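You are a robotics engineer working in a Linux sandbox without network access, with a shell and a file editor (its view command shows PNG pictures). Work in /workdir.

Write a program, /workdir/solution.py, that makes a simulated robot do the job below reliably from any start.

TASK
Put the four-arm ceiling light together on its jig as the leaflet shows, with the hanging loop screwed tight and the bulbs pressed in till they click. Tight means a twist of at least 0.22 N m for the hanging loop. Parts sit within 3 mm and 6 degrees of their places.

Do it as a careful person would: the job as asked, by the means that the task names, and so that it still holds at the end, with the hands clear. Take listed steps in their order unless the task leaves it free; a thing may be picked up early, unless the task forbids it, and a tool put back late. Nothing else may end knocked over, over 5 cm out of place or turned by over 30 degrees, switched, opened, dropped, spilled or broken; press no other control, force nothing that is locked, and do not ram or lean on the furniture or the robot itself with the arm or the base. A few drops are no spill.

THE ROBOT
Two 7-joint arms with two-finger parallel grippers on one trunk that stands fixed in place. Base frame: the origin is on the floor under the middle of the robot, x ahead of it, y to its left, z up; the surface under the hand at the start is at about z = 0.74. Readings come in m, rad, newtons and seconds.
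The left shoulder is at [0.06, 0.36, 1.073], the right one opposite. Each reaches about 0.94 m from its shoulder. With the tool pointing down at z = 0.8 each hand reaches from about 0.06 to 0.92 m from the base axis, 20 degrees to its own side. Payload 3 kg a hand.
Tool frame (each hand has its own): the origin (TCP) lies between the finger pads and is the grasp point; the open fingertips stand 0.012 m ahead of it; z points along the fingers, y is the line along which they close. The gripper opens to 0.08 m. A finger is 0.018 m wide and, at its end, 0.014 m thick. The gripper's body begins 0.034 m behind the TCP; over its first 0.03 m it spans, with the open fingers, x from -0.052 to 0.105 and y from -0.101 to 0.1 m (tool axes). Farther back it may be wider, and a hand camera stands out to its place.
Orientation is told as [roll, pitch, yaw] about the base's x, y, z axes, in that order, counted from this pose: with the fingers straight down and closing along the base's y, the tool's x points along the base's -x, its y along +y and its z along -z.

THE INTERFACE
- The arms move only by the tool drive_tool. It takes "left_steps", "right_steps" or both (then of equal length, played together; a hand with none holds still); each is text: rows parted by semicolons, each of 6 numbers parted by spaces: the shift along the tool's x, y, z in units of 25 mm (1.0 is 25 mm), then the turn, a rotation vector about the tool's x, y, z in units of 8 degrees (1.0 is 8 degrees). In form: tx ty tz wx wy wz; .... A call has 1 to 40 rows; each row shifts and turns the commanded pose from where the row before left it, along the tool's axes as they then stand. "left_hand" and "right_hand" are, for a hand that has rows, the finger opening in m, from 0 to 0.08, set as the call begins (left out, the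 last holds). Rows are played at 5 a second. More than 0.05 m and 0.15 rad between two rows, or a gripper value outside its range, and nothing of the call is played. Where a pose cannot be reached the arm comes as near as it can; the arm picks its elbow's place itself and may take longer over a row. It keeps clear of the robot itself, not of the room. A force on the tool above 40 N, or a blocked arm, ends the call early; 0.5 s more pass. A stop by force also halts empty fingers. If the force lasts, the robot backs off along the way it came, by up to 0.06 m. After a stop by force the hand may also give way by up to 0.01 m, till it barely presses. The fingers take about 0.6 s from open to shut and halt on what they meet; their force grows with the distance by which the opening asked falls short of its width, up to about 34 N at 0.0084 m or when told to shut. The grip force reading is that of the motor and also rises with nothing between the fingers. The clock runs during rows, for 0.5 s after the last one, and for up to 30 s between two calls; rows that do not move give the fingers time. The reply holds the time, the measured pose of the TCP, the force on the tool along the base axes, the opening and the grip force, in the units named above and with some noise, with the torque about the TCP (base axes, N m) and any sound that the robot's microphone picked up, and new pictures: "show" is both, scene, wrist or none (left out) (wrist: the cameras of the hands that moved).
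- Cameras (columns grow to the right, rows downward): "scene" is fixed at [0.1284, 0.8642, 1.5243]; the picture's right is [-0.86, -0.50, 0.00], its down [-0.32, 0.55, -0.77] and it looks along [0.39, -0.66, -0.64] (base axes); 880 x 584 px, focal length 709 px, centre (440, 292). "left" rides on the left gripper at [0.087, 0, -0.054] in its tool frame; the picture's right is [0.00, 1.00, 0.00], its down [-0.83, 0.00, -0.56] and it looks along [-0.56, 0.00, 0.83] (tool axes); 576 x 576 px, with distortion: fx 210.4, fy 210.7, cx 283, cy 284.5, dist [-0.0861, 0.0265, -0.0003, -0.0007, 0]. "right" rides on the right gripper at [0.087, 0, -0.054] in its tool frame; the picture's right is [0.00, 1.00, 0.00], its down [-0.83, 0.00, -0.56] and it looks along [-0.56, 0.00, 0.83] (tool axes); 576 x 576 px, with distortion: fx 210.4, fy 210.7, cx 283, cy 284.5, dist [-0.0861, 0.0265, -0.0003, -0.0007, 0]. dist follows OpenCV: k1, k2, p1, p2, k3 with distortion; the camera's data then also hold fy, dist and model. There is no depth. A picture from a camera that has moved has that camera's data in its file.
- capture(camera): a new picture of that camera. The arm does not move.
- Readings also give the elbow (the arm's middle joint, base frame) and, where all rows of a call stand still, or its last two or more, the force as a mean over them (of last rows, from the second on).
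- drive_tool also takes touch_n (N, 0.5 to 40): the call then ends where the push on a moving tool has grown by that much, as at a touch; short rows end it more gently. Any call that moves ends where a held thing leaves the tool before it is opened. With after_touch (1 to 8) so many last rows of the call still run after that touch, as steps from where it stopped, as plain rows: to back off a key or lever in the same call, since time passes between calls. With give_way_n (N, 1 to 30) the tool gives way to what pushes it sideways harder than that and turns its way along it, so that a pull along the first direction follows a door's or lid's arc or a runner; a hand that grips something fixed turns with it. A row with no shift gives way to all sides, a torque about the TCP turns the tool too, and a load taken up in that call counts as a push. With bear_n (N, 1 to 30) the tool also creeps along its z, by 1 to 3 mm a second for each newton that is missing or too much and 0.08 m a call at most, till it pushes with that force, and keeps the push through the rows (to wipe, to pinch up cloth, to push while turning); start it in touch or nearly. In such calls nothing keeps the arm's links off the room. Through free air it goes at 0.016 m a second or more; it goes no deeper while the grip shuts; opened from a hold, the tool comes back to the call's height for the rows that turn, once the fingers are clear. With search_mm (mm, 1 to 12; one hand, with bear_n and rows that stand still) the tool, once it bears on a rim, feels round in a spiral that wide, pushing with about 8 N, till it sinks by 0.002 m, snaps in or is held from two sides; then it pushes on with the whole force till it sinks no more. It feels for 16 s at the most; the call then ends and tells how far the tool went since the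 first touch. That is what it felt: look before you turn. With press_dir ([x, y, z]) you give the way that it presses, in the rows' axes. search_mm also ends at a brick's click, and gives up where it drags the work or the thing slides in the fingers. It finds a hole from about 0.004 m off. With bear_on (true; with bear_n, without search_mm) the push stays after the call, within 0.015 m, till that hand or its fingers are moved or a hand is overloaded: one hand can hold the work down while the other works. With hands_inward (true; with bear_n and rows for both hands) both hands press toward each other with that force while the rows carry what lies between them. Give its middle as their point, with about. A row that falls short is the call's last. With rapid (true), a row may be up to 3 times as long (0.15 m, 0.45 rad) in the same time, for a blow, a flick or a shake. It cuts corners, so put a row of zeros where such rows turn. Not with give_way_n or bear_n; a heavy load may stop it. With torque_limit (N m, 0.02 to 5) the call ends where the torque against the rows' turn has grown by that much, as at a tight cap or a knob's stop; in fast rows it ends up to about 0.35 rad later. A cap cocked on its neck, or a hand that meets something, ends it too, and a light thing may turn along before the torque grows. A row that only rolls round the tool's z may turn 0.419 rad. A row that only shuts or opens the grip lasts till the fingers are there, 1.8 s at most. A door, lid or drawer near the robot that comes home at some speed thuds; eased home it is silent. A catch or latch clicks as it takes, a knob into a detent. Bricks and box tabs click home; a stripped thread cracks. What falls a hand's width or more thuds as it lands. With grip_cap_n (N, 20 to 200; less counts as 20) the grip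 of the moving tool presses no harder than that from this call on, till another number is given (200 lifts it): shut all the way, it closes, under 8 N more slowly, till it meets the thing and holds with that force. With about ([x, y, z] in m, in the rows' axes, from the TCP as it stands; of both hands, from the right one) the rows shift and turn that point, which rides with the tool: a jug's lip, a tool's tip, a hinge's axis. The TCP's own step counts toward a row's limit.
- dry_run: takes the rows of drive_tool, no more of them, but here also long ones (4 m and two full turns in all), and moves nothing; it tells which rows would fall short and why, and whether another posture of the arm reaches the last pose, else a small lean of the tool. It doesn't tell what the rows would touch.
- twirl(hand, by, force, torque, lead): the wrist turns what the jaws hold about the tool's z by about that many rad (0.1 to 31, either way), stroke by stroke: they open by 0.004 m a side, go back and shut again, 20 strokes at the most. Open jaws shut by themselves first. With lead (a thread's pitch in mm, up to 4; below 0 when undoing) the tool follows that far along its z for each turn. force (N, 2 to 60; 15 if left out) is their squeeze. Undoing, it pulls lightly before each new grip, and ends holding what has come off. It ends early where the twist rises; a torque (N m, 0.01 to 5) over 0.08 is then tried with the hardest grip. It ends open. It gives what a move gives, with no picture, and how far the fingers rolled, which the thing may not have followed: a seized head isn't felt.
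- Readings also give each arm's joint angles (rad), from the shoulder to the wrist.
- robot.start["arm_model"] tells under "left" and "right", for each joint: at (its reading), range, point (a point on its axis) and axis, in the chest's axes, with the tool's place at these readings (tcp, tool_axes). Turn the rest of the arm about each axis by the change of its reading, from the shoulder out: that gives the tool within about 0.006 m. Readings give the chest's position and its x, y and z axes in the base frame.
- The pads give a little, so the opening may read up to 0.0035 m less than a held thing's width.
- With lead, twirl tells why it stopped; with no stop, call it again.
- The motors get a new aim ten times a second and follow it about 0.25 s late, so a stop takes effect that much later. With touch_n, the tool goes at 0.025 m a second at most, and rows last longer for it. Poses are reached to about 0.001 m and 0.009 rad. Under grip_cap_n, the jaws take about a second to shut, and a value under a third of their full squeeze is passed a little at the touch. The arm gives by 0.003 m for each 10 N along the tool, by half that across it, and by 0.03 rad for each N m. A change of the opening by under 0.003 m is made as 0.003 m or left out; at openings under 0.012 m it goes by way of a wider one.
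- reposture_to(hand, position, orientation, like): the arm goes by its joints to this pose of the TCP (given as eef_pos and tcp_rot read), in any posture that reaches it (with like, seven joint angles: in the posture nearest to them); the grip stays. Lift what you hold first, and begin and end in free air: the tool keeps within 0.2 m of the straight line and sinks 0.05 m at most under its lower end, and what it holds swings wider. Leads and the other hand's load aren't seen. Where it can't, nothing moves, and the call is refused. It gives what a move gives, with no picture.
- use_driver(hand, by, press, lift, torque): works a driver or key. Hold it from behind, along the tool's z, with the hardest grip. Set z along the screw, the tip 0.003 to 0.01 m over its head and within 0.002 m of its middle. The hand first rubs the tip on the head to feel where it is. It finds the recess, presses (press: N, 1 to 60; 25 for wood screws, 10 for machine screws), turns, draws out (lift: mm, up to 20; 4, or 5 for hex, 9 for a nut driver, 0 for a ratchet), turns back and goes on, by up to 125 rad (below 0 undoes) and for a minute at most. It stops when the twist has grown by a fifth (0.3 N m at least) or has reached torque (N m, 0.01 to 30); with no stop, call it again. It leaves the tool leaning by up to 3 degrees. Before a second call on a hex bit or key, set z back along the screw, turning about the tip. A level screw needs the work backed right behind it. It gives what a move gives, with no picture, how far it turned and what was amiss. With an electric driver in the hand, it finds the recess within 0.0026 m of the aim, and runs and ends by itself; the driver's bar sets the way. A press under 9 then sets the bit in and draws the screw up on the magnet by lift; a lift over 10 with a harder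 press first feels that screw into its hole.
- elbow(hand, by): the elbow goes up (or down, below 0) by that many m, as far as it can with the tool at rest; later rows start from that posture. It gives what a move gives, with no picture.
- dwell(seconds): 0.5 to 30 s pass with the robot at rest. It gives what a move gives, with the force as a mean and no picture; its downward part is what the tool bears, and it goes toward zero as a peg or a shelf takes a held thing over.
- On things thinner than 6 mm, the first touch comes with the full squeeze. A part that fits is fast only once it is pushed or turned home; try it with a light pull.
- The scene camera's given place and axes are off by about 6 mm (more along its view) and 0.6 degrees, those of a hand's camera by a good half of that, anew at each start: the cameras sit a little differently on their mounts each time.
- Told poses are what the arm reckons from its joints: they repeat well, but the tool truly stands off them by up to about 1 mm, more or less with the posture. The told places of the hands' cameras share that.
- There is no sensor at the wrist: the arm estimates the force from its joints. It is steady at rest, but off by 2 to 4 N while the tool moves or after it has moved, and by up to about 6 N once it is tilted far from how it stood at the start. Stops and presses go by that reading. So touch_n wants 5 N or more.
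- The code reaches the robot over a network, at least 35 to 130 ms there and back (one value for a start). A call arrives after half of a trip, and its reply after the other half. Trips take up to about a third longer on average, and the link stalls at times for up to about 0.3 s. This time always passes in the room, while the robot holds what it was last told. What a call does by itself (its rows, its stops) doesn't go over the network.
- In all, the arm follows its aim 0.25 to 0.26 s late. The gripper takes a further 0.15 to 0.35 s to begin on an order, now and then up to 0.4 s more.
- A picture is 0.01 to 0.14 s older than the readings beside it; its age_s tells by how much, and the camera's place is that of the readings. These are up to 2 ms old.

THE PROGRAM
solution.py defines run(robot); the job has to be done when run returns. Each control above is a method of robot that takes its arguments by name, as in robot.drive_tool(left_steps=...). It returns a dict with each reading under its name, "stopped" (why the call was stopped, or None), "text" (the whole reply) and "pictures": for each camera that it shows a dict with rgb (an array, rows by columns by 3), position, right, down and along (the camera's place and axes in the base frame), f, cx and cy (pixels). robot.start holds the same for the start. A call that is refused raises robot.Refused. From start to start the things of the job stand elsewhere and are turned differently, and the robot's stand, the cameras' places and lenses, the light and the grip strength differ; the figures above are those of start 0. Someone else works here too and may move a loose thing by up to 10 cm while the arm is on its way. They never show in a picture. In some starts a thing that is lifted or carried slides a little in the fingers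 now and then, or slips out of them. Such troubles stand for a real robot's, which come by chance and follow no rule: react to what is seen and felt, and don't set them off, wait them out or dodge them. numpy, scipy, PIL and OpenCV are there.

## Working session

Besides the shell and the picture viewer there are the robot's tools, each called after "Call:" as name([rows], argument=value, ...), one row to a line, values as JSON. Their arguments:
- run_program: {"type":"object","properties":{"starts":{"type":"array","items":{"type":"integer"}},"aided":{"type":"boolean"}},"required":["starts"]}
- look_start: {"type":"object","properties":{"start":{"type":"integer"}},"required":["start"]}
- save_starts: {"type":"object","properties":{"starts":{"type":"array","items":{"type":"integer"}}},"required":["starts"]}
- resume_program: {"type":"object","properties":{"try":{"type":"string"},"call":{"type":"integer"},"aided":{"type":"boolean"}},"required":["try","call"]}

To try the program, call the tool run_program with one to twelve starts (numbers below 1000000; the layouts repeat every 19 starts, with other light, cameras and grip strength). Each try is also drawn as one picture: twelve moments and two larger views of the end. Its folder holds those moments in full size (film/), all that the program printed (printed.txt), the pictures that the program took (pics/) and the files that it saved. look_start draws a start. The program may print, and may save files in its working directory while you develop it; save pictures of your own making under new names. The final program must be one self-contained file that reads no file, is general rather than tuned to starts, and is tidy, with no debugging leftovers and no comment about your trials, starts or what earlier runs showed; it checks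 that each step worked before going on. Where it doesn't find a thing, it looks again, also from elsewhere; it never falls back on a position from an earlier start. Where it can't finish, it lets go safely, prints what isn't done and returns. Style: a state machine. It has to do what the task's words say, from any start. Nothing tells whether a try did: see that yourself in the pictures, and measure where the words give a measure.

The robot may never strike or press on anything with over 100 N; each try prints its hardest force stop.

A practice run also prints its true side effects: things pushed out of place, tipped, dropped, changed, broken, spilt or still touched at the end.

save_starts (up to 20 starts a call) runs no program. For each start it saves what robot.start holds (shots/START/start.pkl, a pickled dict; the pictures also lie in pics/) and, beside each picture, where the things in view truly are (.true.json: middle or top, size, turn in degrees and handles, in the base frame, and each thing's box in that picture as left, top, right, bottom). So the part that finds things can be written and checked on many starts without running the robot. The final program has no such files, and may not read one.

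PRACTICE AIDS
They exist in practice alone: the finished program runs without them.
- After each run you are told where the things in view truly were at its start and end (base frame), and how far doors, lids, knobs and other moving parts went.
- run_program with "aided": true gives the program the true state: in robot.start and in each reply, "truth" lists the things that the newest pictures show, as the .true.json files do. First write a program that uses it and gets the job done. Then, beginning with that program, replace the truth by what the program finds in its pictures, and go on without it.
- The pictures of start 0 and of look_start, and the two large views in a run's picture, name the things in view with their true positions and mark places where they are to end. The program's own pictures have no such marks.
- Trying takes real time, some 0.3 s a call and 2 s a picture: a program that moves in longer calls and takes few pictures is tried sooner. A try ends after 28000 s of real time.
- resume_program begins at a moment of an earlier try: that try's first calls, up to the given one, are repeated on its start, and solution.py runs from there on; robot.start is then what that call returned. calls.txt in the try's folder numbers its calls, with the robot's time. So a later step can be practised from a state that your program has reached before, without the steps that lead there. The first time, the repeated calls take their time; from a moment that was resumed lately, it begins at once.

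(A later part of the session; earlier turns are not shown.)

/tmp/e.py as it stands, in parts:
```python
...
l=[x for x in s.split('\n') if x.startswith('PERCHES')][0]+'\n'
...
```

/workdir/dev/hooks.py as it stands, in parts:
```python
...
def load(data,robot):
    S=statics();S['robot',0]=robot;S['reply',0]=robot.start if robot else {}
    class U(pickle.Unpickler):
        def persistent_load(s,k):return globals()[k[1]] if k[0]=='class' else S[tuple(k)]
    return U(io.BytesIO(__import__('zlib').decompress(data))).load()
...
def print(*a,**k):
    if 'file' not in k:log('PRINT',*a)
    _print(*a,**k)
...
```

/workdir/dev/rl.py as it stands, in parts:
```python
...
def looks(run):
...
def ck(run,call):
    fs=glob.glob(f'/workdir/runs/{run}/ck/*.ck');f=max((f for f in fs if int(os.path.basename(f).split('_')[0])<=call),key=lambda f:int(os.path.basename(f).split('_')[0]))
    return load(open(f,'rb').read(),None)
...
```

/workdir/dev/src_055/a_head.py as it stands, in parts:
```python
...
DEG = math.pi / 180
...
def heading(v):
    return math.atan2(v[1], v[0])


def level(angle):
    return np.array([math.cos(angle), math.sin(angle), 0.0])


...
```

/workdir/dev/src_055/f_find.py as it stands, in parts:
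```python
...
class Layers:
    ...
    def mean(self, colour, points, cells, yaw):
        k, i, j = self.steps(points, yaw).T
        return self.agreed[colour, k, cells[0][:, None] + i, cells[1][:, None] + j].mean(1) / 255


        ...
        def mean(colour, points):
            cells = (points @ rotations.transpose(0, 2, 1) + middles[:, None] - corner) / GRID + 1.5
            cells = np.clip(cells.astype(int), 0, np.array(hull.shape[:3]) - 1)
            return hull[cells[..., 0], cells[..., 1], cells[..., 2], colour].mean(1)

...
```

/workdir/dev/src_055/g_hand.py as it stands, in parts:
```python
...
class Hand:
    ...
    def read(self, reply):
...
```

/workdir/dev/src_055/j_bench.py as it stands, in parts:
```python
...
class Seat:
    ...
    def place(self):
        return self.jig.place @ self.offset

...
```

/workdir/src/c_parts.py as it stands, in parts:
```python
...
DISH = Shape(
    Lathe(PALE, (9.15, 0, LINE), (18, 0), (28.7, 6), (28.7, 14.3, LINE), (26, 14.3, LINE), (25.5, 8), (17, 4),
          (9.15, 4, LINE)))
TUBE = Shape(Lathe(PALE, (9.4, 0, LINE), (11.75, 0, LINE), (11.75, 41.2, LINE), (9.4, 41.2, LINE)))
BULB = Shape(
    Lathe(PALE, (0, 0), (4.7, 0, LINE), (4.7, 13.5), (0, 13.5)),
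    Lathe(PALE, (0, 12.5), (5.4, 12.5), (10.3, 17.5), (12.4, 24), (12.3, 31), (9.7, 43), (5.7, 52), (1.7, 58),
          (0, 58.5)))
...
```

Call:
run_program(starts=[160,161,162,163,164,165,166,167,168,169,170,171])

```text
start 160: the program ran to its end; ended at 2070 s after 677 calls; force stops 0; side effects: none; picture: runs/055_start160/film.png
truly, at the start (base frame, m): light arm middle [0.612, 0.243, 0.777], turned -22.0 degrees; glass dish middle [0.583, -0.095, 0.747], turned -5.0 degrees; candle tube middle [0.645, -0.024, 0.76], turned 150.0 degrees; light arm middle [0.782, 0.29, 0.777], turned -138.0 degrees; glass dish middle [0.665, -0.412, 0.747], turned 91.0 degrees; candle tube middle [0.587, -0.415, 0.76], turned 19.0 degrees; light arm middle [0.617, 0.368, 0.777], turned -119.0 degrees; glass dish middle [0.77, -0.054, 0.747], turned 99.0 degrees; candle tube middle [0.777, 0.114, 0.76], turned -104.0 degrees; light arm middle [0.558, 0.026, 0.777], turned 117.0 degrees; glass dish middle [0.65, -0.187, 0.747], turned -85.0 degrees; candle tube middle [0.747, -0.252, 0.76], turned -82.0 degrees; brass column middle [0.923, 0.41, 0.783], turned -39.0 degrees; candle bulb middle [0.492, -0.233, 0.752], turned -71.0 degrees; candle bulb middle [0.892, -0.385, 0.752], turned 103.0 degrees; candle bulb middle [0.815, -0.267, 0.752], turned 56.0 degrees
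truly, at the end (base frame, m): light arm middle [0.8, 0.08, 0.812], turned 45.0 degrees; glass dish middle [0.67, 0.113, 0.811], turned 115.0 degrees; candle tube middle [0.669, -0.051, 0.829], turned -165.0 degrees; light arm middle [0.701, 0.081, 0.812], turned 134.0 degrees; glass dish middle [0.83, -0.051, 0.811], turned -59.0 degrees; candle tube middle [0.832, 0.111, 0.829], turned 138.0 degrees; light arm middle [0.8, -0.02, 0.812], turned -46.0 degrees; glass dish middle [0.669, -0.05, 0.811], turned -32.0 degrees; candle tube middle [0.67, 0.112, 0.829], turned -29.0 degrees; light arm middle [0.7, -0.019, 0.812], turned -135.0 degrees; glass dish middle [0.832, 0.112, 0.811], turned -86.0 degrees; candle tube middle [0.831, -0.052, 0.829], turned 129.0 degrees; brass column middle [0.75, 0.031, 0.841], turned -26.0 degrees; candle bulb middle [0.67, 0.112, 0.868], turned 59.0 degrees; candle bulb middle [0.831, 0.111, 0.868], turned 89.0 degrees; candle bulb middle [0.83, -0.051, 0.868], turned -135.0 degrees
The arm slipped out of the fingers.
The light is put together.

start 161: the program ran to its end; ended at 1943 s after 613 calls; force stops 1, the hardest at 40 N; side effects: none; picture: runs/055_start161/film.png
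truly, at the start (base frame, m): light arm middle [0.401, 0.179, 0.777], turned 161.0 degrees; glass dish middle [0.598, -0.28, 0.747], turned 137.0 degrees; candle tube middle [0.756, -0.129, 0.76], turned 24.0 degrees; light arm middle [0.564, 0.296, 0.777], turned 63.0 degrees; glass dish middle [0.884, -0.317, 0.747], turned -174.0 degrees; candle tube middle [0.598, 0.069, 0.76], turned -78.0 degrees; light arm middle [0.646, 0.255, 0.777], turned 76.0 degrees; glass dish middle [0.699, -0.253, 0.747], turned 83.0 degrees; candle tube middle [0.515, 0.091, 0.76], turned 142.0 degrees; light arm middle [0.849, 0.313, 0.777], turned 20.0 degrees; glass dish middle [0.412, -0.222, 0.747], turned -146.0 degrees; candle tube middle [0.467, -0.051, 0.76], turned -28.0 degrees; brass column middle [0.668, 0.077, 0.783], turned 86.0 degrees; candle bulb middle [0.812, -0.317, 0.752], turned -26.0 degrees; candle bulb middle [0.62, -0.383, 0.752], turned 153.0 degrees; candle bulb middle [0.486, -0.408, 0.752], turned 18.0 degrees
truly, at the end (base frame, m): light arm middle [0.7, -0.07, 0.812], turned -45.0 degrees; glass dish middle [0.569, -0.1, 0.811], turned 91.0 degrees; candle tube middle [0.731, 0.061, 0.829], turned -171.0 degrees; light arm middle [0.7, 0.03, 0.812], turned 45.0 degrees; glass dish middle [0.731, 0.061, 0.811], turned 140.0 degrees; candle tube middle [0.731, -0.1, 0.829], turned -3.0 degrees; light arm middle [0.6, 0.031, 0.812], turned 134.0 degrees; glass dish middle [0.732, -0.1, 0.811], turned 39.0 degrees; candle tube middle [0.568, -0.101, 0.829], turned -68.0 degrees; light arm middle [0.6, -0.069, 0.812], turned -135.0 degrees; glass dish middle [0.57, 0.063, 0.811], turned -42.0 degrees; candle tube middle [0.569, 0.062, 0.829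], turned -43.0 degrees; brass column middle [0.65, -0.019, 0.841], turned 145.0 degrees; candle bulb middle [0.731, -0.101, 0.868], turned -121.0 degrees; candle bulb middle [0.57, 0.062, 0.868], turned 45.0 degrees; candle bulb middle [0.731, 0.061, 0.868], turned 75.0 degrees
The light is put together.

start 162: the program ran to its end; ended at 1819 s after 584 calls; force stops 0; side effects: none; picture: runs/055_start162/film.png
truly, at the start (base frame, m): light arm middle [0.716, 0.353, 0.777], turned -177.0 degrees; glass dish middle [0.599, -0.037, 0.747], turned -167.0 degrees; candle tube middle [0.771, -0.274, 0.76], turned 55.0 degrees; light arm middle [0.6, 0.06, 0.777], turned -12.0 degrees; glass dish middle [0.932, -0.383, 0.747], turned 28.0 degrees; candle tube middle [0.597, -0.337, 0.76], turned 125.0 degrees; light arm middle [0.778, 0.135, 0.777], turned 90.0 degrees; glass dish middle [0.511, -0.521, 0.747], turned -35.0 degrees; candle tube middle [0.662, -0.243, 0.76], turned 55.0 degrees; light arm middle [0.696, 0.206, 0.777], turned 88.0 degrees; glass dish middle [0.518, -0.164, 0.747], turned 73.0 degrees; candle tube middle [0.595, -0.172, 0.76], turned -89.0 degrees; brass column middle [0.575, 0.276, 0.783], turned 6.0 degrees; candle bulb middle [0.494, -0.266, 0.752], turned -54.0 degrees; candle bulb middle [0.534, -0.394, 0.752], turned 161.0 degrees; candle bulb middle [0.585, -0.267, 0.752], turned -136.0 degrees
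truly, at the end (base frame, m): light arm middle [0.751, -0.02, 0.812], turned 44.0 degrees; glass dish middle [0.781, -0.152, 0.811], turned 165.0 degrees; candle tube middle [0.781, -0.152, 0.829], turned 146.0 degrees; light arm middle [0.75, -0.121, 0.812], turned -46.0 degrees; glass dish middle [0.782, 0.012, 0.811], turned 103.0 degrees; candle tube middle [0.62, 0.011, 0.829], turned -175.0 degrees; light arm middle [0.65, -0.12, 0.812], turned -135.0 degrees; glass dish middle [0.62, 0.012, 0.811], turned 70.0 degrees; candle tube middle [0.619, -0.151, 0.829], turned 25.0 degrees; light arm middle [0.65, -0.02, 0.812], turned 135.0 degrees; glass dish middle [0.619, -0.151, 0.811], turned -136.0 degrees; candle tube middle [0.782, 0.011, 0.829], turned 90.0 degrees; brass column middle [0.7, -0.07, 0.841], turned -86.0 degrees; candle bulb middle [0.78, -0.152, 0.868], turned -135.0 degrees; candle bulb middle [0.619, -0.151, 0.868], turned -75.0 degrees; candle bulb middle [0.782, 0.01, 0.868], turned 89.0 degrees
The light is put together.

start 163: the program ran to its end; ended at 1893 s after 628 calls; force stops 0; side effects: none; picture: runs/055_start163/film.png
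truly, at the start (base frame, m): light arm middle [0.738, 0.386, 0.777], turned -128.0 degrees; glass dish middle [0.523, 0.085, 0.747], turned -65.0 degrees; candle tube middle [0.562, -0.34, 0.76], turned -67.0 degrees; light arm middle [0.471, 0.186, 0.777], turned -15.0 degrees; glass dish middle [0.631, -0.203, 0.747], turned 158.0 degrees; candle tube middle [0.734, -0.19, 0.76], turned -66.0 degrees; light arm middle [0.638, 0.41, 0.777], turned -85.0 degrees; glass dish middle [0.538, -0.061, 0.747], turned -12.0 degrees; candle tube middle [0.622, -0.335, 0.76], turned 75.0 degrees; light arm middle [0.946, 0.213, 0.777], turned 177.0 degrees; glass dish middle [0.642, -0.103, 0.747], turned 170.0 degrees; candle tube middle [0.511, -0.364, 0.76], turned -78.0 degrees; brass column middle [0.657, 0.227, 0.783], turned 64.0 degrees; candle bulb middle [0.447, -0.139, 0.752], turned 175.0 degrees; candle bulb middle [0.555, -0.188, 0.752], turned 6.0 degrees; candle bulb middle [0.659, -0.483, 0.752], turned -133.0 degrees
truly, at the end (base frame, m): light arm middle [0.6, -0.07, 0.812], turned -135.0 degrees; glass dish middle [0.568, 0.062, 0.811], turned 57.0 degrees; candle tube middle [0.568, 0.06, 0.829], turned 115.0 degrees; light arm middle [0.7, -0.07, 0.812], turned -45.0 degrees; glass dish middle [0.569, -0.101, 0.811], turned 85.0 degrees; candle tube middle [0.732, 0.061, 0.829], turned -34.0 degrees; light arm middle [0.7, 0.03, 0.812], turned 45.0 degrees; glass dish middle [0.731, -0.101, 0.811], turned 2.0 degrees; candle tube middle [0.731, -0.102, 0.829], turned 151.0 degrees; light arm middle [0.599, 0.03, 0.812], turned 135.0 degrees; glass dish middle [0.732, 0.06, 0.811], turned -55.0 degrees; candle tube middle [0.569, -0.101,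 0.829], turned -137.0 degrees; brass column middle [0.65, -0.02, 0.841], turned 50.0 degrees; candle bulb middle [0.568, 0.061, 0.868], turned 45.0 degrees; candle bulb middle [0.569, -0.101, 0.868], turned -75.0 degrees; candle bulb middle [0.731, 0.061, 0.868], turned -152.0 degrees
The light is put together.

start 164: the program ran to its end; ended at 2018 s after 655 calls; force stops 0; side effects: none; picture: runs/055_start164/film.png
truly, at the start (base frame, m): light arm middle [0.543, 0.134, 0.777], turned -101.0 degrees; glass dish middle [0.741, 0.005, 0.747], turned 75.0 degrees; candle tube middle [0.538, -0.079, 0.76], turned 67.0 degrees; light arm middle [0.468, -0.006, 0.777], turned 65.0 degrees; glass dish middle [0.462, -0.159, 0.747], turned 68.0 degrees; candle tube middle [0.599, -0.233, 0.76], turned 130.0 degrees; light arm middle [0.714, 0.277, 0.777], turned 52.0 degrees; glass dish middle [0.713, -0.151, 0.747], turned 7.0 degrees; candle tube middle [0.645, -0.332, 0.76], turned -95.0 degrees; light arm middle [0.602, 0.331, 0.777], turned 133.0 degrees; glass dish middle [0.844, -0.467, 0.747], turned 123.0 degrees; candle tube middle [0.584, -0.309, 0.76], turned 88.0 degrees; brass column middle [0.738, 0.44, 0.783], turned -35.0 degrees; candle bulb middle [0.515, -0.247, 0.752], turned -58.0 degrees; candle bulb middle [0.504, -0.364, 0.752], turned -45.0 degrees; candle bulb middle [0.842, -0.332, 0.752], turned -27.0 degrees
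truly, at the end (base frame, m): light arm middle [0.6, -0.07, 0.812], turned -134.0 degrees; glass dish middle [0.731, -0.102, 0.811], turned 78.0 degrees; candle tube middle [0.569, 0.061, 0.829], turned 53.0 degrees; light arm middle [0.7, -0.07, 0.812], turned -45.0 degrees; glass dish middle [0.569, 0.062, 0.811], turned 114.0 degrees; candle tube middle [0.732, 0.061, 0.829], turned 45.0 degrees; light arm middle [0.6, 0.03, 0.812], turned 135.0 degrees; glass dish middle [0.57, -0.102, 0.811], turned -180.0 degrees; candle tube middle [0.732, -0.102, 0.829], turned -79.0 degrees; light arm middle [0.7, 0.03, 0.812], turned 45.0 degrees; glass dish middle [0.731, 0.061, 0.811], turned -43.0 degrees; candle tube middle [0.569, -0.101, 0.829], turned 79.0 degrees; brass column middle [0.65, -0.02, 0.841], turned -67.0 degrees; candle bulb middle [0.57, -0.101, 0.868], turned -75.0 degrees; candle bulb middle [0.731, -0.101, 0.868], turned -120.0 degrees; candle bulb middle [0.731, 0.061, 0.868], turned 116.0 degrees
The arm slipped out of the fingers.
The candle tube slipped out of the fingers.
The candle tube slipped out of the fingers.
The bulb is not seen on its seat.
The light is put together.

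start 165: the program ran to its end; ended at 2063 s after 668 calls; force stops 0; side effects: none; picture: runs/055_start165/film.png
truly, at the start (base frame, m): light arm middle [0.614, 0.445, 0.777], turned -122.0 degrees; glass dish middle [0.475, -0.264, 0.747], turned 80.0 degrees; candle tube middle [0.528, -0.33, 0.76], turned 6.0 degrees; light arm middle [0.493, 0.125, 0.777], turned 171.0 degrees; glass dish middle [0.51, -0.031, 0.747], turned -16.0 degrees; candle tube middle [0.791, 0.117, 0.76], turned 78.0 degrees; light arm middle [0.735, 0.206, 0.777], turned -71.0 degrees; glass dish middle [0.934, -0.245, 0.747], turned -52.0 degrees; candle tube middle [0.916, -0.351, 0.76], turned -73.0 degrees; light arm middle [0.734, 0.519, 0.777], turned -64.0 degrees; glass dish middle [0.705, -0.203, 0.747], turned -112.0 degrees; candle tube middle [0.574, -0.141, 0.76], turned 127.0 degrees; brass column middle [0.918, 0.379, 0.783], turned -41.0 degrees; candle bulb middle [0.693, -0.055, 0.752], turned 11.0 degrees; candle bulb middle [0.789, -0.075, 0.752], turned 59.0 degrees; candle bulb middle [0.654, -0.128, 0.752], turned 64.0 degrees
truly, at the end (base frame, m): light arm middle [0.65, 0.03, 0.812], turned -135.0 degrees; glass dish middle [0.619, -0.001, 0.811], turned -86.0 degrees; candle tube middle [0.619, 0.0, 0.829], turned -69.0 degrees; light arm middle [0.75, 0.03, 0.812], turned -45.0 degrees; glass dish middle [0.782, 0.161, 0.811], turned 30.0 degrees; candle tube middle [0.782, 0.161, 0.829], turned 106.0 degrees; light arm middle [0.75, 0.13, 0.812], turned 45.0 degrees; glass dish middle [0.781, 0.0, 0.811], turned -40.0 degrees; candle tube middle [0.781, 0.0, 0.829], turned -44.0 degrees; light arm middle [0.65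, 0.13, 0.812], turned 134.0 degrees; glass dish middle [0.62, 0.163, 0.811], turned 101.0 degrees; candle tube middle [0.62, 0.161, 0.829], turned -98.0 degrees; brass column middle [0.7, 0.079, 0.841], turned -118.0 degrees; candle bulb middle [0.781, -0.001, 0.868], turned -135.0 degrees; candle bulb middle [0.62, 0.162, 0.868], turned 45.0 degrees; candle bulb middle [0.619, -0.001, 0.868], turned -90.0 degrees
The candle tube slipped out of the fingers.
The light is put together.

start 166: the program ran to its end; ended at 1787 s after 610 calls; force stops 0; side effects: none; picture: runs/055_start166/film.png
truly, at the start (base frame, m): light arm middle [0.713, 0.201, 0.777], turned -160.0 degrees; glass dish middle [0.518, -0.173, 0.747], turned -158.0 degrees; candle tube middle [0.525, -0.044, 0.76], turned 58.0 degrees; light arm middle [0.492, 0.097, 0.777], turned 31.0 degrees; glass dish middle [0.358, -0.226, 0.747], turned -93.0 degrees; candle tube middle [0.765, -0.016, 0.76], turned 176.0 degrees; light arm middle [0.669, 0.279, 0.777], turned 165.0 degrees; glass dish middle [0.857, -0.29, 0.747], turned -179.0 degrees; candle tube middle [0.734, -0.498, 0.76], turned 77.0 degrees; light arm middle [0.461, 0.32, 0.777], turned -120.0 degrees; glass dish middle [0.707, -0.212, 0.747], turned -73.0 degrees; candle tube middle [0.593, 0.042, 0.76], turned 74.0 degrees; brass column middle [0.609, 0.366, 0.783], turned -86.0 degrees; candle bulb middle [0.736, -0.133, 0.752], turned 49.0 degrees; candle bulb middle [0.723, -0.418, 0.752], turned -113.0 degrees; candle bulb middle [0.521, -0.317, 0.752], turned -167.0 degrees
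truly, at the end (base frame, m): light arm middle [0.7, -0.021, 0.812], turned -46.0 degrees; glass dish middle [0.732, 0.11, 0.811], turned 7.0 degrees; candle tube middle [0.73, -0.052, 0.829], turned -1.0 degrees; light arm middle [0.701, 0.08, 0.812], turned 45.0 degrees; glass dish middle [0.569, 0.112, 0.811], turned -17.0 degrees; candle tube middle [0.731, 0.111, 0.829], turned 147.0 degrees; light arm middle [0.6, 0.08, 0.812], turned 135.0 degrees; glass dish middle [0.569, -0.051, 0.811], turned -149.0 degrees; candle tube middle [0.569, 0.111, 0.829], turned 137.0 degrees; light arm middle [0.6, -0.02, 0.812], turned -135.0 degrees; glass dish middle [0.731, -0.052, 0.811], turned 137.0 degrees; candle tube middle [0.568, -0.05, 0.829], turned 164.0 degrees; brass column middle [0.65, 0.03, 0.841], turned -178.0 degrees; candle bulb middle [0.569, 0.111, 0.868], turned 44.0 degrees; candle bulb middle [0.732, 0.111, 0.868], turned 105.0 degrees; candle bulb middle [0.569, -0.051, 0.868], turned -75.0 degrees
The light is put together.

start 167: the program ran to its end; ended at 1807 s after 593 calls; force stops 0; side effects: none; picture: runs/055_start167/film.png
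truly, at the start (base frame, m): light arm middle [0.663, 0.366, 0.777], turned -23.0 degrees; glass dish middle [0.598, 0.115, 0.747], turned -149.0 degrees; candle tube middle [0.644, -0.003, 0.76], turned -65.0 degrees; light arm middle [0.492, 0.397, 0.777], turned 58.0 degrees; glass dish middle [0.736, -0.143, 0.747], turned -79.0 degrees; candle tube middle [0.49, 0.058, 0.76], turned 32.0 degrees; light arm middle [0.525, 0.574, 0.777], turned -3.0 degrees; glass dish middle [0.798, 0.099, 0.747], turned -176.0 degrees; candle tube middle [0.852, -0.177, 0.76], turned 108.0 degrees; light arm middle [0.79, 0.339, 0.777], turned -61.0 degrees; glass dish middle [0.542, -0.067, 0.747], turned -177.0 degrees; candle tube middle [0.566, -0.242, 0.76], turned -178.0 degrees; brass column middle [0.767, 0.545, 0.783], turned 89.0 degrees; candle bulb middle [0.772, 0.007, 0.752], turned -163.0 degrees; candle bulb middle [0.874, -0.361, 0.752], turned 113.0 degrees; candle bulb middle [0.496, -0.163, 0.752], turned -135.0 degrees
truly, at the end (base frame, m): light arm middle [0.75, 0.08, 0.812], turned -46.0 degrees; glass dish middle [0.781, 0.048, 0.811], turned -115.0 degrees; candle tube middle [0.619, 0.05, 0.829], turned -63.0 degrees; light arm middle [0.65, 0.181, 0.812], turned 134.0 degrees; glass dish middle [0.62, 0.212, 0.811], turned -153.0 degrees; candle tube middle [0.619, 0.212, 0.829], turned -178.0 degrees; light arm middle [0.75, 0.18, 0.812], turned 46.0 degrees; glass dish middle [0.619, 0.05, 0.811], turned 170.0 degrees; candle tube middle [0.781, 0.211, 0.829], turned 78.0 degrees; light arm middle [0.65, 0.081, 0.812], turned -135.0 degrees; glass dish middle [0.78, 0.211, 0.811], turned -86.0 degrees; candle tube middle [0.78, 0.049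, 0.829], turned -28.0 degrees; brass column middle [0.7, 0.13, 0.841], turned 57.0 degrees; candle bulb middle [0.781, 0.048, 0.868], turned -120.0 degrees; candle bulb middle [0.78, 0.212, 0.868], turned 105.0 degrees; candle bulb middle [0.619, 0.05, 0.868], turned -75.0 degrees
The light is put together.

start 168: the program ran to its end; ended at 1696 s after 554 calls; force stops 0; side effects: none; picture: runs/055_start168/film.png
truly, at the start (base frame, m): light arm middle [0.63, 0.423, 0.777], turned -11.0 degrees; glass dish middle [0.595, -0.261, 0.747], turned -116.0 degrees; candle tube middle [0.558, -0.118, 0.76], turned -156.0 degrees; light arm middle [0.526, 0.346, 0.777], turned -7.0 degrees; glass dish middle [0.589, -0.369, 0.747], turned -58.0 degrees; candle tube middle [0.577, 0.048, 0.76], turned -82.0 degrees; light arm middle [0.805, 0.332, 0.777], turned -175.0 degrees; glass dish middle [0.74, -0.082, 0.747], turned -53.0 degrees; candle tube middle [0.933, -0.314, 0.76], turned -167.0 degrees; light arm middle [0.756, 0.195, 0.777], turned 107.0 degrees; glass dish middle [0.802, -0.2, 0.747], turned -85.0 degrees; candle tube middle [0.481, -0.334, 0.76], turned -144.0 degrees; brass column middle [0.352, 0.186, 0.783], turned -82.0 degrees; candle bulb middle [0.695, -0.393, 0.752], turned -99.0 degrees; candle bulb middle [0.638, -0.146, 0.752], turned -69.0 degrees; candle bulb middle [0.548, -0.059, 0.752], turned -101.0 degrees
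truly, at the end (base frame, m): light arm middle [0.7, 0.13, 0.812], turned 45.0 degrees; glass dish middle [0.732, -0.001, 0.811], turned -20.0 degrees; candle tube middle [0.732, 0.0, 0.829], turned 70.0 degrees; light arm middle [0.6, 0.031, 0.812], turned -136.0 degrees; glass dish middle [0.732, 0.161, 0.811], turned 6.0 degrees; candle tube middle [0.732, 0.161, 0.829], turned 96.0 degrees; light arm middle [0.7, 0.03, 0.812], turned -45.0 degrees; glass dish middle [0.57, 0.163, 0.811], turned 82.0 degrees; candle tube middle [0.569, 0.0, 0.829], turned -76.0 degrees; light arm middle [0.6, 0.131, 0.812], turned 135.0 degrees; glass dish middle [0.569, 0.0, 0.811], turned 81.0 degrees; candle tube middle [0.57, 0.162, 0.829], turned -159.0 degrees; brass column middle [0.65, 0.08, 0.841], turned -129.0 degrees; candle bulb middle [0.731, 0.161, 0.868], turned 90.0 degrees; candle bulb middle [0.57, 0.162, 0.868], turned 45.0 degrees; candle bulb middle [0.568, 0.0, 0.868], turned -77.0 degrees
The light is put together.

start 169: the program ran to its end; ended at 1861 s after 621 calls; force stops 0; side effects: none; picture: runs/055_start169/film.png
truly, at the start (base frame, m): light arm middle [0.877, 0.443, 0.777], turned 174.0 degrees; glass dish middle [0.552, 0.037, 0.747], turned 57.0 degrees; candle tube middle [0.498, 0.306, 0.76], turned -173.0 degrees; light arm middle [0.636, 0.266, 0.777], turned -68.0 degrees; glass dish middle [0.938, -0.278, 0.747], turned -35.0 degrees; candle tube middle [0.474, -0.001, 0.76], turned 121.0 degrees; light arm middle [0.75, 0.408, 0.777], turned 121.0 degrees; glass dish middle [0.663, -0.122, 0.747], turned 109.0 degrees; candle tube middle [0.69, 0.023, 0.76], turned -106.0 degrees; light arm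 middle [0.574, 0.501, 0.777], turned -169.0 degrees; glass dish middle [0.569, -0.355, 0.747], turned -170.0 degrees; candle tube middle [0.671, -0.044, 0.76], turned 66.0 degrees; brass column middle [0.861, 0.539, 0.783], turned -142.0 degrees; candle bulb middle [0.468, -0.161, 0.752], turned -9.0 degrees; candle bulb middle [0.666, -0.316, 0.752], turned 8.0 degrees; candle bulb middle [0.858, -0.194, 0.752], turned -55.0 degrees
truly, at the end (base frame, m): light arm middle [0.65, 0.18, 0.812], turned 136.0 degrees; glass dish middle [0.62, 0.048, 0.811], turned 103.0 degrees; candle tube middle [0.781, 0.049, 0.829], turned 173.0 degrees; light arm middle [0.75, 0.08, 0.812], turned -45.0 degrees; glass dish middle [0.782, 0.049, 0.811], turned 41.0 degrees; candle tube middle [0.618, 0.212, 0.829], turned -103.0 degrees; light arm middle [0.75, 0.18, 0.812], turned 45.0 degrees; glass dish middle [0.782, 0.211, 0.811], turned 64.0 degrees; candle tube middle [0.781, 0.211, 0.829], turned 150.0 degrees; light arm middle [0.65, 0.08, 0.812], turned -134.0 degrees; glass dish middle [0.618, 0.212, 0.811], turned -79.0 degrees; candle tube middle [0.619, 0.049, 0.829], turned 67.0 degrees; brass column middle [0.7, 0.13, 0.841], turned 35.0 degrees; candle bulb middle [0.618, 0.211, 0.868], turned 60.0 degrees; candle bulb middle [0.619, 0.049, 0.868], turned -75.0 degrees; candle bulb middle [0.781, 0.049, 0.868], turned -119.0 degrees
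The light is put together.

start 170: the program ran to its end; ended at 1967 s after 621 calls; force stops 0; side effects: none; picture: runs/055_start170/film.png
truly, at the start (base frame, m): light arm middle [0.452, 0.146, 0.777], turned 102.0 degrees; glass dish middle [0.706, -0.122, 0.747], turned -158.0 degrees; candle tube middle [0.649, -0.353, 0.76], turned -115.0 degrees; light arm middle [0.578, 0.076, 0.777], turned -82.0 degrees; glass dish middle [0.935, -0.25, 0.747], turned -120.0 degrees; candle tube middle [0.489, 0.016, 0.76], turned 23.0 degrees; light arm middle [0.734, 0.168, 0.777], turned 4.0 degrees; glass dish middle [0.516, -0.062, 0.747], turned -137.0 degrees; candle tube middle [0.626, -0.119, 0.76], turned 101.0 degrees; light arm middle [0.584, 0.239, 0.777], turned 51.0 degrees; glass dish middle [0.44, -0.23, 0.747], turned -134.0 degrees; candle tube middle [0.622, -0.285, 0.76], turned -45.0 degrees; brass column middle [0.853, 0.402, 0.783], turned -48.0 degrees; candle bulb middle [0.726, -0.415, 0.752], turned 99.0 degrees; candle bulb middle [0.803, -0.18, 0.752], turned 35.0 degrees; candle bulb middle [0.754, -0.278, 0.752], turned 1.0 degrees
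truly, at the end (base frame, m): light arm middle [0.75, -0.02, 0.812], turned -45.0 degrees; glass dish middle [0.781, -0.051, 0.811], turned 15.0 degrees; candle tube middle [0.618, 0.111, 0.829], turned -39.0 degrees; light arm middle [0.75, 0.08, 0.812], turned 45.0 degrees; glass dish middle [0.782, 0.11, 0.811], turned -105.0 degrees; candle tube middle [0.782, 0.111, 0.829], turned -15.0 degrees; light arm middle [0.65, -0.019, 0.812], turned -135.0 degrees; glass dish middle [0.618, 0.111, 0.811], turned -106.0 degrees; candle tube middle [0.781, -0.05, 0.829], turned -18.0 degrees; light arm middle [0.65, 0.08, 0.812], turned 136.0 degrees; glass dish middle [0.62, -0.051, 0.811], turned 137.0 degrees; candle tube middle [0.619, -0.051, 0.829], turned 165.0 degrees; brass column middle [0.7, 0.03, 0.841], turned -135.0 degrees; candle bulb middle [0.781, -0.051, 0.868], turned -135.0 degrees; candle bulb middle [0.782, 0.111, 0.868], turned 103.0 degrees; candle bulb middle [0.619, -0.05, 0.868], turned -91.0 degrees
The column slipped out of the fingers.
The candle tube slipped out of the fingers.
The light is put together.

start 171: the program ran to its end; ended at 1856 s after 601 calls; force stops 0; side effects: none; picture: runs/055_start171/film.png
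truly, at the start (base frame, m): light arm middle [0.47, 0.331, 0.777], turned -15.0 degrees; glass dish middle [0.458, -0.032, 0.747], turned 61.0 degrees; candle tube middle [0.472, 0.18, 0.76], turned -149.0 degrees; light arm middle [0.613, 0.561, 0.777], turned -141.0 degrees; glass dish middle [0.56, -0.207, 0.747], turned -89.0 degrees; candle tube middle [0.575, -0.275, 0.76], turned -53.0 degrees; light arm middle [0.789, 0.341, 0.777], turned -109.0 degrees; glass dish middle [0.615, -0.041, 0.747], turned 99.0 degrees; candle tube middle [0.565, 0.112, 0.76], turned 23.0 degrees; light arm middle [0.586, 0.22, 0.777], turned 39.0 degrees; glass dish middle [0.773, -0.092, 0.747], turned -81.0 degrees; candle tube middle [0.553, -0.374, 0.76], turned 140.0 degrees; brass column middle [0.695, 0.381, 0.783], turned 11.0 degrees; candle bulb middle [0.731, -0.01, 0.752], turned 118.0 degrees; candle bulb middle [0.718, -0.186, 0.752], turned 100.0 degrees; candle bulb middle [0.883, -0.139, 0.752], turned -10.0 degrees
truly, at the end (base frame, m): light arm middle [0.75, 0.08, 0.812], turned -45.0 degrees; glass dish middle [0.621, 0.047, 0.811], turned 33.0 degrees; candle tube middle [0.62, 0.047, 0.829], turned 169.0 degrees; light arm middle [0.65, 0.18, 0.812], turned 134.0 degrees; glass dish middle [0.782, 0.21, 0.811], turned -45.0 degrees; candle tube middle [0.782, 0.211, 0.829], turned 37.0 degrees; light arm middle [0.65, 0.079, 0.812], turned -134.0 degrees; glass dish middle [0.62, 0.211, 0.811], turned -139.0 degrees; candle tube middle [0.62, 0.212, 0.829], turned -81.0 degrees; light arm middle [0.751, 0.18, 0.812], turned 44.0 degrees; glass dish middle [0.781, 0.049, 0.811], turned -66.0 degrees; candle tube middle [0.781, 0.049, 0.829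], turned -70.0 degrees; brass column middle [0.7, 0.13, 0.841], turned -5.0 degrees; candle bulb middle [0.62, 0.212, 0.868], turned 45.0 degrees; candle bulb middle [0.781, 0.049, 0.868], turned -58.0 degrees; candle bulb middle [0.782, 0.211, 0.868], turned 91.0 degrees
The light is put together.
```

```bash
cd /workdir && cat dev/last.py; ls runs/055_start161; cat runs/055_start161/printed.txt | tail -5; grep -n -i "stop\|force" runs/055_start161/calls.txt | head; tail -42 runs/055_start171/calls.txt | tr '\n' ';'
```

```text
exec(open('/workdir/dev/env.py').read())
run,a,b=sys.argv[1],int(sys.argv[2]),int(sys.argv[3]);ims=[]
for f in sorted(glob.glob(f'/workdir/runs/{run}/pics/*.png')):
    k=int(os.path.basename(f).split('_')[0])
    if a<=k<=b and 'scene' not in f:
        T=tool_from(f[:-3]+'json');print(os.path.basename(f),(T[:3,3]*1e3).round(),'lean %.0f yaw %.0f'%(math.degrees(math.acos(-T[2,2])),yaw_of(T)/DEG))
        im=Image.open(f).convert('RGB').crop((88,40,488,440)).rotate(180).resize((344,344));ImageDraw.Draw(im).text((4,4),str(k),fill='yellow');ims.append(im)
sheet(ims)
calls.txt
film
film.png
pics
printed.txt
solution.py
The light is put together.
560 1699.5 s drive_tool;561 1700.7 s drive_tool;562 1701.8 s drive_tool;563 1702.8 s drive_tool;564 1704.6 s drive_tool;565 1709.2 s drive_tool;566 1710.2 s drive_tool;567 1715.1 s drive_tool;568 1716.0 s drive_tool;569 1721.3 s drive_tool;570 1722.3 s drive_tool;571 1728.4 s drive_tool;572 1729.4 s drive_tool;573 1737.5 s drive_tool;574 1738.5 s drive_tool;575 1756.9 s drive_tool;576 1757.9 s drive_tool;577 1758.8 s drive_tool;578 1761.9 s drive_tool;579 1763.1 s drive_tool;580 1764.3 s drive_tool;581 1765.5 s drive_tool;582 1766.6 s drive_tool;583 1768.4 s drive_tool;584 1777.8 s drive_tool;585 1779.8 s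 drive_tool;586 1780.8 s drive_tool;587 1785.7 s drive_tool;588 1786.7 s drive_tool;589 1792.0 s drive_tool;590 1793.0 s drive_tool;591 1799.0 s drive_tool;592 1800.0 s drive_tool;593 1808.1 s drive_tool;594 1809.1 s drive_tool;595 1826.9 s drive_tool;596 1835.4 s drive_tool;597 1836.3 s drive_tool;598 1845.0 s drive_tool;599 1846.2 s drive_tool;600 1854.9 s drive_tool;601 1856.0 s drive_tool;
```

```bash
cd /workdir && cat dev/acc2.py; grep -h "NOTE askew" runs/053_start15[2-9]/log.txt | cut -c1-220; sed -n 20,60p dev/env.py
```

```text
import sys,glob,pickle,re,math,numpy as np
np.set_printoptions(precision=1,suppress=True,linewidth=200,sign=' ')
for a in sys.argv[1:]:
  for d in sorted(glob.glob(f'/workdir/runs/{a}*')):
    f=open(d+'/looks.pkl','rb');T={}
    while True:
        try:r=pickle.load(f)
        except EOFError:break
        T[r['call']]=r['truth']
    L=open(d+'/log.txt').read().split('\n')
    first=lambda pat:next((int(l[1:5]) for l in L if re.search(pat,l)),None)
    m=re.search(r'JIG \[ *([-\d.]+) +([-\d.]+)',open(d+'/log.txt').read())
    hub=np.array([round(float(m[1])/50)*50,round((float(m[2])-30)/50)*50+30])/1e3
    marks=[first('MOVE.*COLUMN.*SEAT'),first(r'\] SCREW'),first('MOVE.*DISH.*SEAT'),first('MOVE.*TUBE.*SEAT'),first('MOVE.*BULB.*SEAT'),10**6]
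    s=d.split('/')[-1][:3]+' '+d.split('start')[1]
    for c in marks:
        if c is None:continue
        st={}
        for k in sorted(T):
            if k>c+3:break
            for t in T[k]:
                v=np.array(t['centre'][:2])-hub
                if 'arm' in t['name'] and abs(t['centre'][2]-.812)<.002 and np.linalg.norm(v)<.08:st[int(math.atan2(v[1],v[0])//(math.pi/2))]=(t['yaw']%90)-45
        s+=' | '+' '.join('%2d'%st.get(q,9) for q in (-2,-1,0,1))
    last={}
    for k in sorted(T)[-6:]:
        for t in T[k]:
            v=np.array(t['centre'][:2])-hub;q=int(math.atan2(v[1],v[0])//(math.pi/2));u=np.array([math.cos((q+.5)*math.pi/2),math.sin((q+.5)*math.pi/2)])
            if 'dish' in t['name'] and t['centre'][2]>.8:last[q]=np.linalg.norm(v-.115*u)*1e3
    print(s,'| dish',np.array([last.get(q,0) for q in (-2,-1,0,1)]))
[ 529   1599]   NOTE askew 2.0 [] |  45:-0.9,-0.7,-0.3 135:-0.4,-0.5,-0.9 -135:-1.0,-0.6,-1.0 -45:0.5,0.5,0.2
[ 535   1643]   NOTE askew 3.0 [] |  45:-0.9,-0.7,-0.3 135:-0.4,-0.5,-0.9 -135:-1.0,-0.6,-1.0 -45:0.5,0.5,0.2
[ 230    854]   NOTE askew 3.0 [] |  45: 135: -135: -45:
[ 611   1820]   NOTE askew 2.0 [(array([784.,  51.]), array([-2., -2., -0.]))] |  45:-1.1,-1.0,-0.5 135:-1.8,-1.6,-1.3 -135:-1.5,-0.8,-0.6 -45:3.0,3.1,2.5
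[ 611   1820]   NOTE askew 2.0 [(array([784.,  51.]), array([-2., -2., -0.]))] |  45:-1.1,-1.0,-0.5 135:-1.8,-1.6,-1.3 -135:-1.5,-0.8,-0.6 -45:3.0,3.1,2.5
[ 632   1892]   NOTE askew 2.0 [] |  45:-1.3,-0.9,-0.9 135:-1.7,-1.5,-1.0 -135:-1.3,-0.5,-0.5 -45:0.6,0.8,1.2
[ 639   1936]   NOTE askew 3.0 [] |  45:-1.3,-0.9,-0.9 135:-1.7,-1.5,-1.0 -135:-1.3,-0.5,-0.5 -45:0.6,0.8,1.2
[ 567   1632]   NOTE askew 2.0 [(array([570.5, -37.6]), array([-1.2, -1.2,  0. ]))] |  45:-1.7,-1.6,-1.0 135:-2.4,-1.1,-1.8 -135:-0.7,0.4,-0.3 -45:-0.2,-0.9,-0.2
[ 567   1632]   NOTE askew 2.0 [(array([570.5, -37.6]), array([-1.2, -1.2,  0. ]))] |  45:-1.7,-1.6,-1.0 135:-2.4,-1.1,-1.8 -135:-0.7,0.4,-0.3 -45:-0.2,-0.9,-0.2
[ 587   1703]   NOTE askew 2.0 [] |  45:-1.7,-1.3,-1.0 135:-0.8,0.6,-0.4 -135:-0.6,0.4,0.0 -45:-0.2,-1.0,-0.4
[ 594   1755]   NOTE askew 3.0 [] |  45:-1.7,-1.3,-1.0 135:-0.8,0.6,-0.4 -135:-0.6,0.4,0.0 -45:-0.2,-1.0,-0.4
[ 537   1668]   NOTE askew 2.0 [(array([732.7, 211. ]), array([-1.3,  1.3,  0. ])), (array([569.4, 212.5]), array([-1.1, -1.1,  0. ]))] |  45:-2.4,-1.4,-1.5 135:-2.3,-1.5,-0.9 -135:-1.6,-0.5,-1.1 -45:-1.0,-1.2,-1.1
[ 537   1668]   NOTE askew 2.0 [(array([732.7, 211. ]), array([-1.3,  1.3,  0. ])), (array([569.4, 212.5]), array([-1.1, -1.1,  0. ]))] |  45:-2.4,-1.4,-1.5 135:-2.3,-1.5,-0.9 -135:-1.6,-0.5,-1.1 -45:-1.0,-1.2,-1.1
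[ 561   1765]   NOTE askew 2.0 [] |  45:-0.4,0.6,0.6 135:-1.8,-1.3,-0.9 -135:-1.3,-0.6,-0.5 -45:-0.4,-0.7,-0.2
[ 568   1814]   NOTE askew 3.0 [] |  45:-0.4,0.6,0.6 135:-1.8,-1.3,-0.9 -135:-1.3,-0.6,-0.5 -45:-0.4,-0.7,-0.2
[ 586   1778]   NOTE askew 2.0 [(array([733.4, -39.5]), array([-1.3,  1.3,  0. ]))] |  45:-2.3,-2.2,-1.4 135:0.2,-0.1,-0.2 -135:-1.4,-0.8,-1.2 -45:0.5,1.0,0.5
[ 586   1778]   NOTE askew 2.0 [(array([733.4, -39.5]), array([-1.3,  1.3,  0. ]))] |  45:-2.3,-2.2,-1.4 135:0.2,-0.1,-0.2 -135:-1.4,-0.8,-1.2 -45:0.5,1.0,0.5
[ 606   1842]   NOTE askew 2.0 [] |  45:-0.6,-0.5,-0.1 135:0.4,0.1,-0.2 -135:-1.6,-1.1,-1.2 -45:0.6,1.0,0.3
[ 614   1895]   NOTE askew 3.0 [] |  45:-0.6,-0.5,-0.1 135:0.4,0.1,-0.2 -135:-1.6,-1.1,-1.2 -45:0.6,1.0,0.3
[ 554   1660]   NOTE askew 2.0 [(array([731.7, 261.3]), array([-1.3,  1.3,  0. ])), (array([569.9, 263.5]), array([-1.6, -1.6,  0. ]))] |  45:-2.5,-1.6,-1.1 135:-2.3,-2.3,-2.3 -135:-0.9,-1.0,-0.5 -45:-1.7,-1.0,-0.5
[ 554   1660]   NOTE askew 2.0 [(array([731.7, 261.3]), array([-1.3,  1.3,  0. ])), (array([569.9, 263.5]), array([-1.6, -1.6,  0. ]))] |  45:-2.5,-1.6,-1.1 135:-2.3,-2.3,-2.3 -135:-0.9,-1.0,-0.5 -45:-1.7,-1.0,-0.5
[ 575   1731]   NOTE askew 2.0 [(array([731.7, 261.1]), array([-1.2,  1.2,  0. ]))] |  45:-2.3,-1.5,-1.2 135:0.4,0.3,-0.0 -135:-0.8,-1.0,-0.6 -45:-1.7,-1.0,-0.9
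[ 575   1731]   NOTE askew 2.0 [(array([731.7, 261.1]), array([-1.2,  1.2,  0. ]))] |  45:-2.3,-1.5,-1.2 135:0.4,0.3,-0.0 -135:-0.8,-1.0,-0.6 -45:-1.7,-1.0,-0.9
[ 595   1798]   NOTE askew 2.0 [] |  45:-0.0,0.7,0.7 135:0.6,0.5,0.2 -135:-0.8,-1.0,-0.6 -45:-1.7,-1.0,-0.8
[ 602   1844]   NOTE askew 3.0 [] |  45:-0.0,0.7,0.7 135:0.6,0.5,0.2 -135:-0.8,-1.0,-0.6 -45:-1.7,-1.0,-0.8
[ 547   1594]   NOTE askew 2.0 [(array([569.7,  63.3]), array([-1.8, -1.8,  0. ])), (array([ 729.4, -102.7]), array([1.5, 1.5, 0. ]))] |  45:-1.2,-1.6,-1.1 135:-3.0,-2.6,-2.1 -135:-1.8,-0.9,-0.3 -45:-2.3,-1.9,-1.9
[ 547   1594]   NOTE askew 2.0 [(array([569.7,  63.3]), array([-1.8, -1.8,  0. ])), (array([ 729.4, -102.7]), array([1.5, 1.5, 0. ]))] |  45:-1.2,-1.6,-1.1 135:-3.0,-2.6,-2.1 -135:-1.8,-0.9,-0.3 -45:-2.3,-1.9,-1.9
[ 569   1665]   NOTE askew 2.0 [(array([ 729.4, -102.4]), array([1.4, 1.4, 0. ]))] |  45:-1.1,-1.5,-1.0 135:0.3,0.6,0.7 -135:-1.7,-0.9,-0.3 -45:-2.2,-1.8,-1.8
[ 569   1665]   NOTE askew 2.0 [(array([ 729.4, -102.4]), array([1.4, 1.4, 0. ]))] |  45:-1.1,-1.5,-1.0 135:0.3,0.6,0.7 -135:-1.7,-0.9,-0.3 -45:-2.2,-1.8,-1.8
[ 589   1732]   NOTE askew 2.0 [] |  45:-1.0,-1.4,-0.8 135:0.1,0.4,0.5 -135:-1.7,-0.7,-0.2 -45:0.1,0.6,0.2
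[ 596   1780]   NOTE askew 3.0 [] |  45:-1.0,-1.4,-0.8 135:0.1,0.4,0.5 -135:-1.7,-0.7,-0.2 -45:0.1,0.6,0.2
    return k,pose(np.r_[c[:2],BENCH])
def sheet(ims,out='/workdir/dev/a.png',W=1750):
    x=y=h=0;pos=[];ims=[Image.fromarray(i) if isinstance(i,np.ndarray) else i for i in ims]
    for i in ims:
        if x+i.width>W:x=0;y+=h;h=0
        pos.append((x,y));x+=i.width+4;h=max(h,i.height+4)
    im=Image.new('RGB',(W,y+h))
    for i,p in zip(ims,pos):im.paste(i,p)
    im.save(out)
def overlay(items,v,size=430,pad=8,flip=True,focus=None):
    """items: (shape, world pose)"""
    uvs=[]
    for S,T in items:
        p,t=S.outline(apply(inverse(T),v.eye),max(1.0*MM,np.linalg.norm(T[:3,3]-v.eye)/150));uv=v.project(apply(T,p));uvs.append(uv[v.shows(uv)])
    uv=uvs[0] if focus is None else v.project(np.array(focus))
    if len(uv)==0:return Image.new('RGB',(20,20))
    lo=np.clip(uv.min(0)-pad,0,575);hi=np.clip(uv.max(0)+pad,0,575);z=size/max(max(hi-lo),1)
    M=np.array([[z,0,-lo[0]*z],[0,z,-lo[1]*z]]);im=cv2.warpAffine(v.rgb,M,tuple(np.maximum((hi-lo)*z,2).astype(int)),flags=cv2.INTER_CUBIC)
    for k,uv in enumerate(uvs):
        for u in (uv-lo)*z:cv2.circle(im,tuple(np.round(u).astype(int)),1,[(0,255,255),(255,0,255),(0,255,0)][k%3],-1)
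    im=Image.fromarray(im)
    return im.rotate(180) if flip else im
SH={'arm':ARM,'column':COLUMN,'dish':DISH,'tube':TUBE,'bulb':BULB,'loop':LOOP}
def saved(run):
    S=pickle.load(open(glob.glob(f'/workdir/runs/{run}*/saved.pkl')[0],'rb'))
    def f(v):return [f(x) for x in v] if isinstance(v,list) else View(*v['view']) if isinstance(v,dict) and 'view' in v else v
    return {k:f(v) for k,v in S.items()}
def tool_from(f):
    j=json.load(open(f));R=np.array([j['right'],j['down'],j['along']]).T
    C=np.array([[0,1,0],[-.829,0,-.559],[-.559,0,.829]]).T
    Rt=Rotation.from_matrix(R@np.linalg.inv(C)).as_matrix();return pose(np.array(j['position'])-Rt@[.087,0,-.054],Rt)
```

```bash
cd /workdir && cat > dev/y6.py <<'E'
exec(open('/workdir/dev/rl.py').read())
R=collections.defaultdict(list)
for d in sorted(glob.glob('runs/05[23]_start*')):
    run=d.split('/')[1]
    if run.endswith('153'):continue
    f=open(d+'/looks.pkl','rb');T={}
    while True:
        try:r=pickle.load(f)
        except EOFError:break
        T[r['call']]=r['truth']
    job,state,call=ck(run,10**5);b=job.bench
    c=b.jig.place[:3,3];hub=np.array([round(c[0]/.05)*.05,round((c[1]-.03)/.05)*.05+.03])
    line=f'{run} {state.name} jig err {(c[:2]-hub)*1e3} yaw {heading(b.jig.place[:3,0])/DEG%90-45:5.2f} |'
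    for s in b.seats[6:]:
        name={DISH:'dish',TUBE:'tube',BULB:'bulb'}[s.shape];tr=None
        for k in sorted(T)[-5:]:
            for t in T[k]:
                if name in t['name'] and t['centre'][2]>.8 and np.linalg.norm(np.array(t['centre'][:2])-s.place[:2,3])<.01:tr=np.array(t['centre'][:2])
        if tr is None:continue
        a=round((heading(s.under.place[:3,0])-math.pi/4)/(math.pi/2))*math.pi/2+math.pi/4;u=level(a)[:2];v=level(a+math.pi/2)[:2]
        true=tr-(hub+.115*u);meas=(s.part.place-s.place)[:2,3]
        R[name].append([true@v,meas@v,true@u,meas@u,(s.part.place[:2,3]-tr)@v])
        if name=='dish':line+=f' {true@v*1e3:4.1f}/{meas@v*1e3:4.1f}'
    print(line)
for n,r in R.items():
    r=np.array(r)*1e3;print(n,len(r),'true across',r[:,0].mean().round(2),'across err',(r[:,1]-r[:,0]).mean().round(2),(r[:,1]-r[:,0]).std().round(2),'radial true',r[:,2].mean().round(2),'err',(r[:,3]-r[:,2]).mean().round(2),(r[:,3]-r[:,2]).std().round(2),'abs across err',r[:,4].mean().round(2),r[:,4].std().round(2))
E
python dev/y6.py
```

```text
052_start139 FINISH jig err [-0.5  1. ] yaw  0.06 | -1.4/-1.2 -1.4/-1.5 -0.0/ 0.1 -0.7/-0.3
052_start140 FINISH jig err [ 1.1 -0.1] yaw -0.13 | -2.1/-1.3 -1.4/-1.0 -0.7/-0.4  0.7/ 0.6
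052_start141 FINISH jig err [-0.3  0.3] yaw -0.04 | -0.7/-0.1 -1.4/-1.0  0.7/ 0.4 -0.7/-0.5
052_start142 FINISH jig err [ 0.1 -0.5] yaw  0.02 | -0.7/-0.8 -1.4/-1.2  1.4/ 1.0  1.4/ 0.9
052_start143 FINISH jig err [ 0.4 -0.4] yaw -0.03 | -1.4/-1.2  0.0/ 0.7  0.7/ 0.0 -0.7/-1.2
052_start144 FINISH jig err [ 0.7 -2.7] yaw -0.17 | -1.4/-1.0 -1.4/-1.0 -0.0/-1.8  0.7/-0.4
052_start145 FINISH jig err [ 0.5 -0.4] yaw  0.09 |  0.7/ 0.4 -1.4/-1.5  0.7/-0.1 -0.7/-0.7
052_start147 FINISH jig err [ 0.7 -0.3] yaw  0.08 | -0.7/-0.7  0.0/-0.3 -0.0/-0.8 -0.0/-0.6
052_start148 FINISH jig err [-0.7 -0.9] yaw  0.05 |  0.0/-0.8  0.0/ 0.2  1.4/ 0.8 -0.0/-0.3
052_start149 FINISH jig err [0.3 0.2] yaw -0.05 | -0.7/-0.6 -0.7/-0.2 -0.7/-1.2  0.7/ 0.5
052_start150 FINISH jig err [-0.8 -0.3] yaw  0.00 | -0.7/-0.4  1.4/ 1.1 -1.4/-1.0  0.7/ 0.2
052_start151 FINISH jig err [ 0.8 -0.2] yaw  0.01 |  0.0/ 0.3  0.0/-0.1 -0.7/-0.8  0.7/ 0.5
053_start152 FINISH jig err [-0.8 -0.7] yaw -0.03 | -0.7/-0.9 -0.7/-0.4 -0.7/-1.0 -0.0/ 0.5
053_start154 FINISH jig err [0.2 0.6] yaw  0.04 | -0.7/-1.3 -1.4/-1.7 -0.7/-1.3  0.7/ 0.6
053_start155 FINISH jig err [0.1 0.3] yaw  0.02 | -1.4/-1.7 -0.7/-0.8 -0.0/-0.6 -0.0/-0.2
053_start156 FINISH jig err [-0.4  0.2] yaw -0.09 | -0.7/-0.4 -2.1/-1.8 -1.4/-1.3 -0.7/-0.4
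053_start157 FINISH jig err [1.2 0.6] yaw  0.02 | -0.7/-0.6  0.0/ 0.4 -1.4/-1.6  0.7/ 0.6
053_start158 FINISH jig err [-0.6  0.5] yaw -0.04 |  0.7/-0.0  0.7/ 0.6 -0.7/-0.8 -2.1/-1.7
053_start159 FINISH jig err [-0.5  0.4] yaw -0.03 | -0.7/-1.0  0.0/ 0.1 -1.4/-1.7  0.7/ 0.1
dish 76 true across -0.38 across err -0.1 0.45 radial true -0.16 err 0.06 0.42 abs across err -0.13 0.75
tube 76 true across -0.25 across err 0.05 0.46 radial true -0.25 err 0.03 0.43 abs across err 0.03 0.61
bulb 57 true across -0.26 across err 0.07 0.62 radial true -0.24 err 0.04 0.39 abs across err 0.02 0.78
```

```bash
cd /workdir && for d in runs/05[23]_start*; do echo -n "$(basename $d): "; grep "NOTE creep" $d/log.txt | sed 's/.*creep by \([-0-9.]*\).*/\1/' | tr '\n' ' '; echo; done; python - <<'E'
import re
for run in ('055_start161',):
    L=[l.split() for l in open(f'/workdir/runs/{run}/calls.txt')]
    print(len(L), L[0], L[-1])
E
cat runs/055_start161/film/*.json 2>/dev/null | head -5; ls runs/055_start161/film
```

```text
052_start139: 
052_start140: 1.0 1.0 
052_start141: 1.4 0.3 1.2 
052_start142: 1.8 
052_start143: 1.9 
052_start144: 1.4 1.1 0.4 0.3 -0.2 
052_start145: 1.5 1.4 
052_start147: 2.4 
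052_start148: 1.3 1.3 
052_start149: 2.2 1.2 
052_start150: 1.1 
052_start151: 2.0 1.3 1.4 1.5 
053_start152: 
053_start153: 
053_start154: 2.5 
053_start155: 1.6 
053_start156: 2.2 
053_start157: 1.6 
053_start158: 2.0 2.0 
053_start159: 2.3 2.2 
613 ['1', '8.7', 's', 'drive_tool'] ['613', '1943.3', 's', 'drive_tool']
00_0s.png
01_51s.png
02_121s.png
03_204s.png
04_308s.png
05_438s.png
06_681s.png
07_934s.png
08_1162s.png
09_1363s.png
10_1692s.png
11_1943s.png
```

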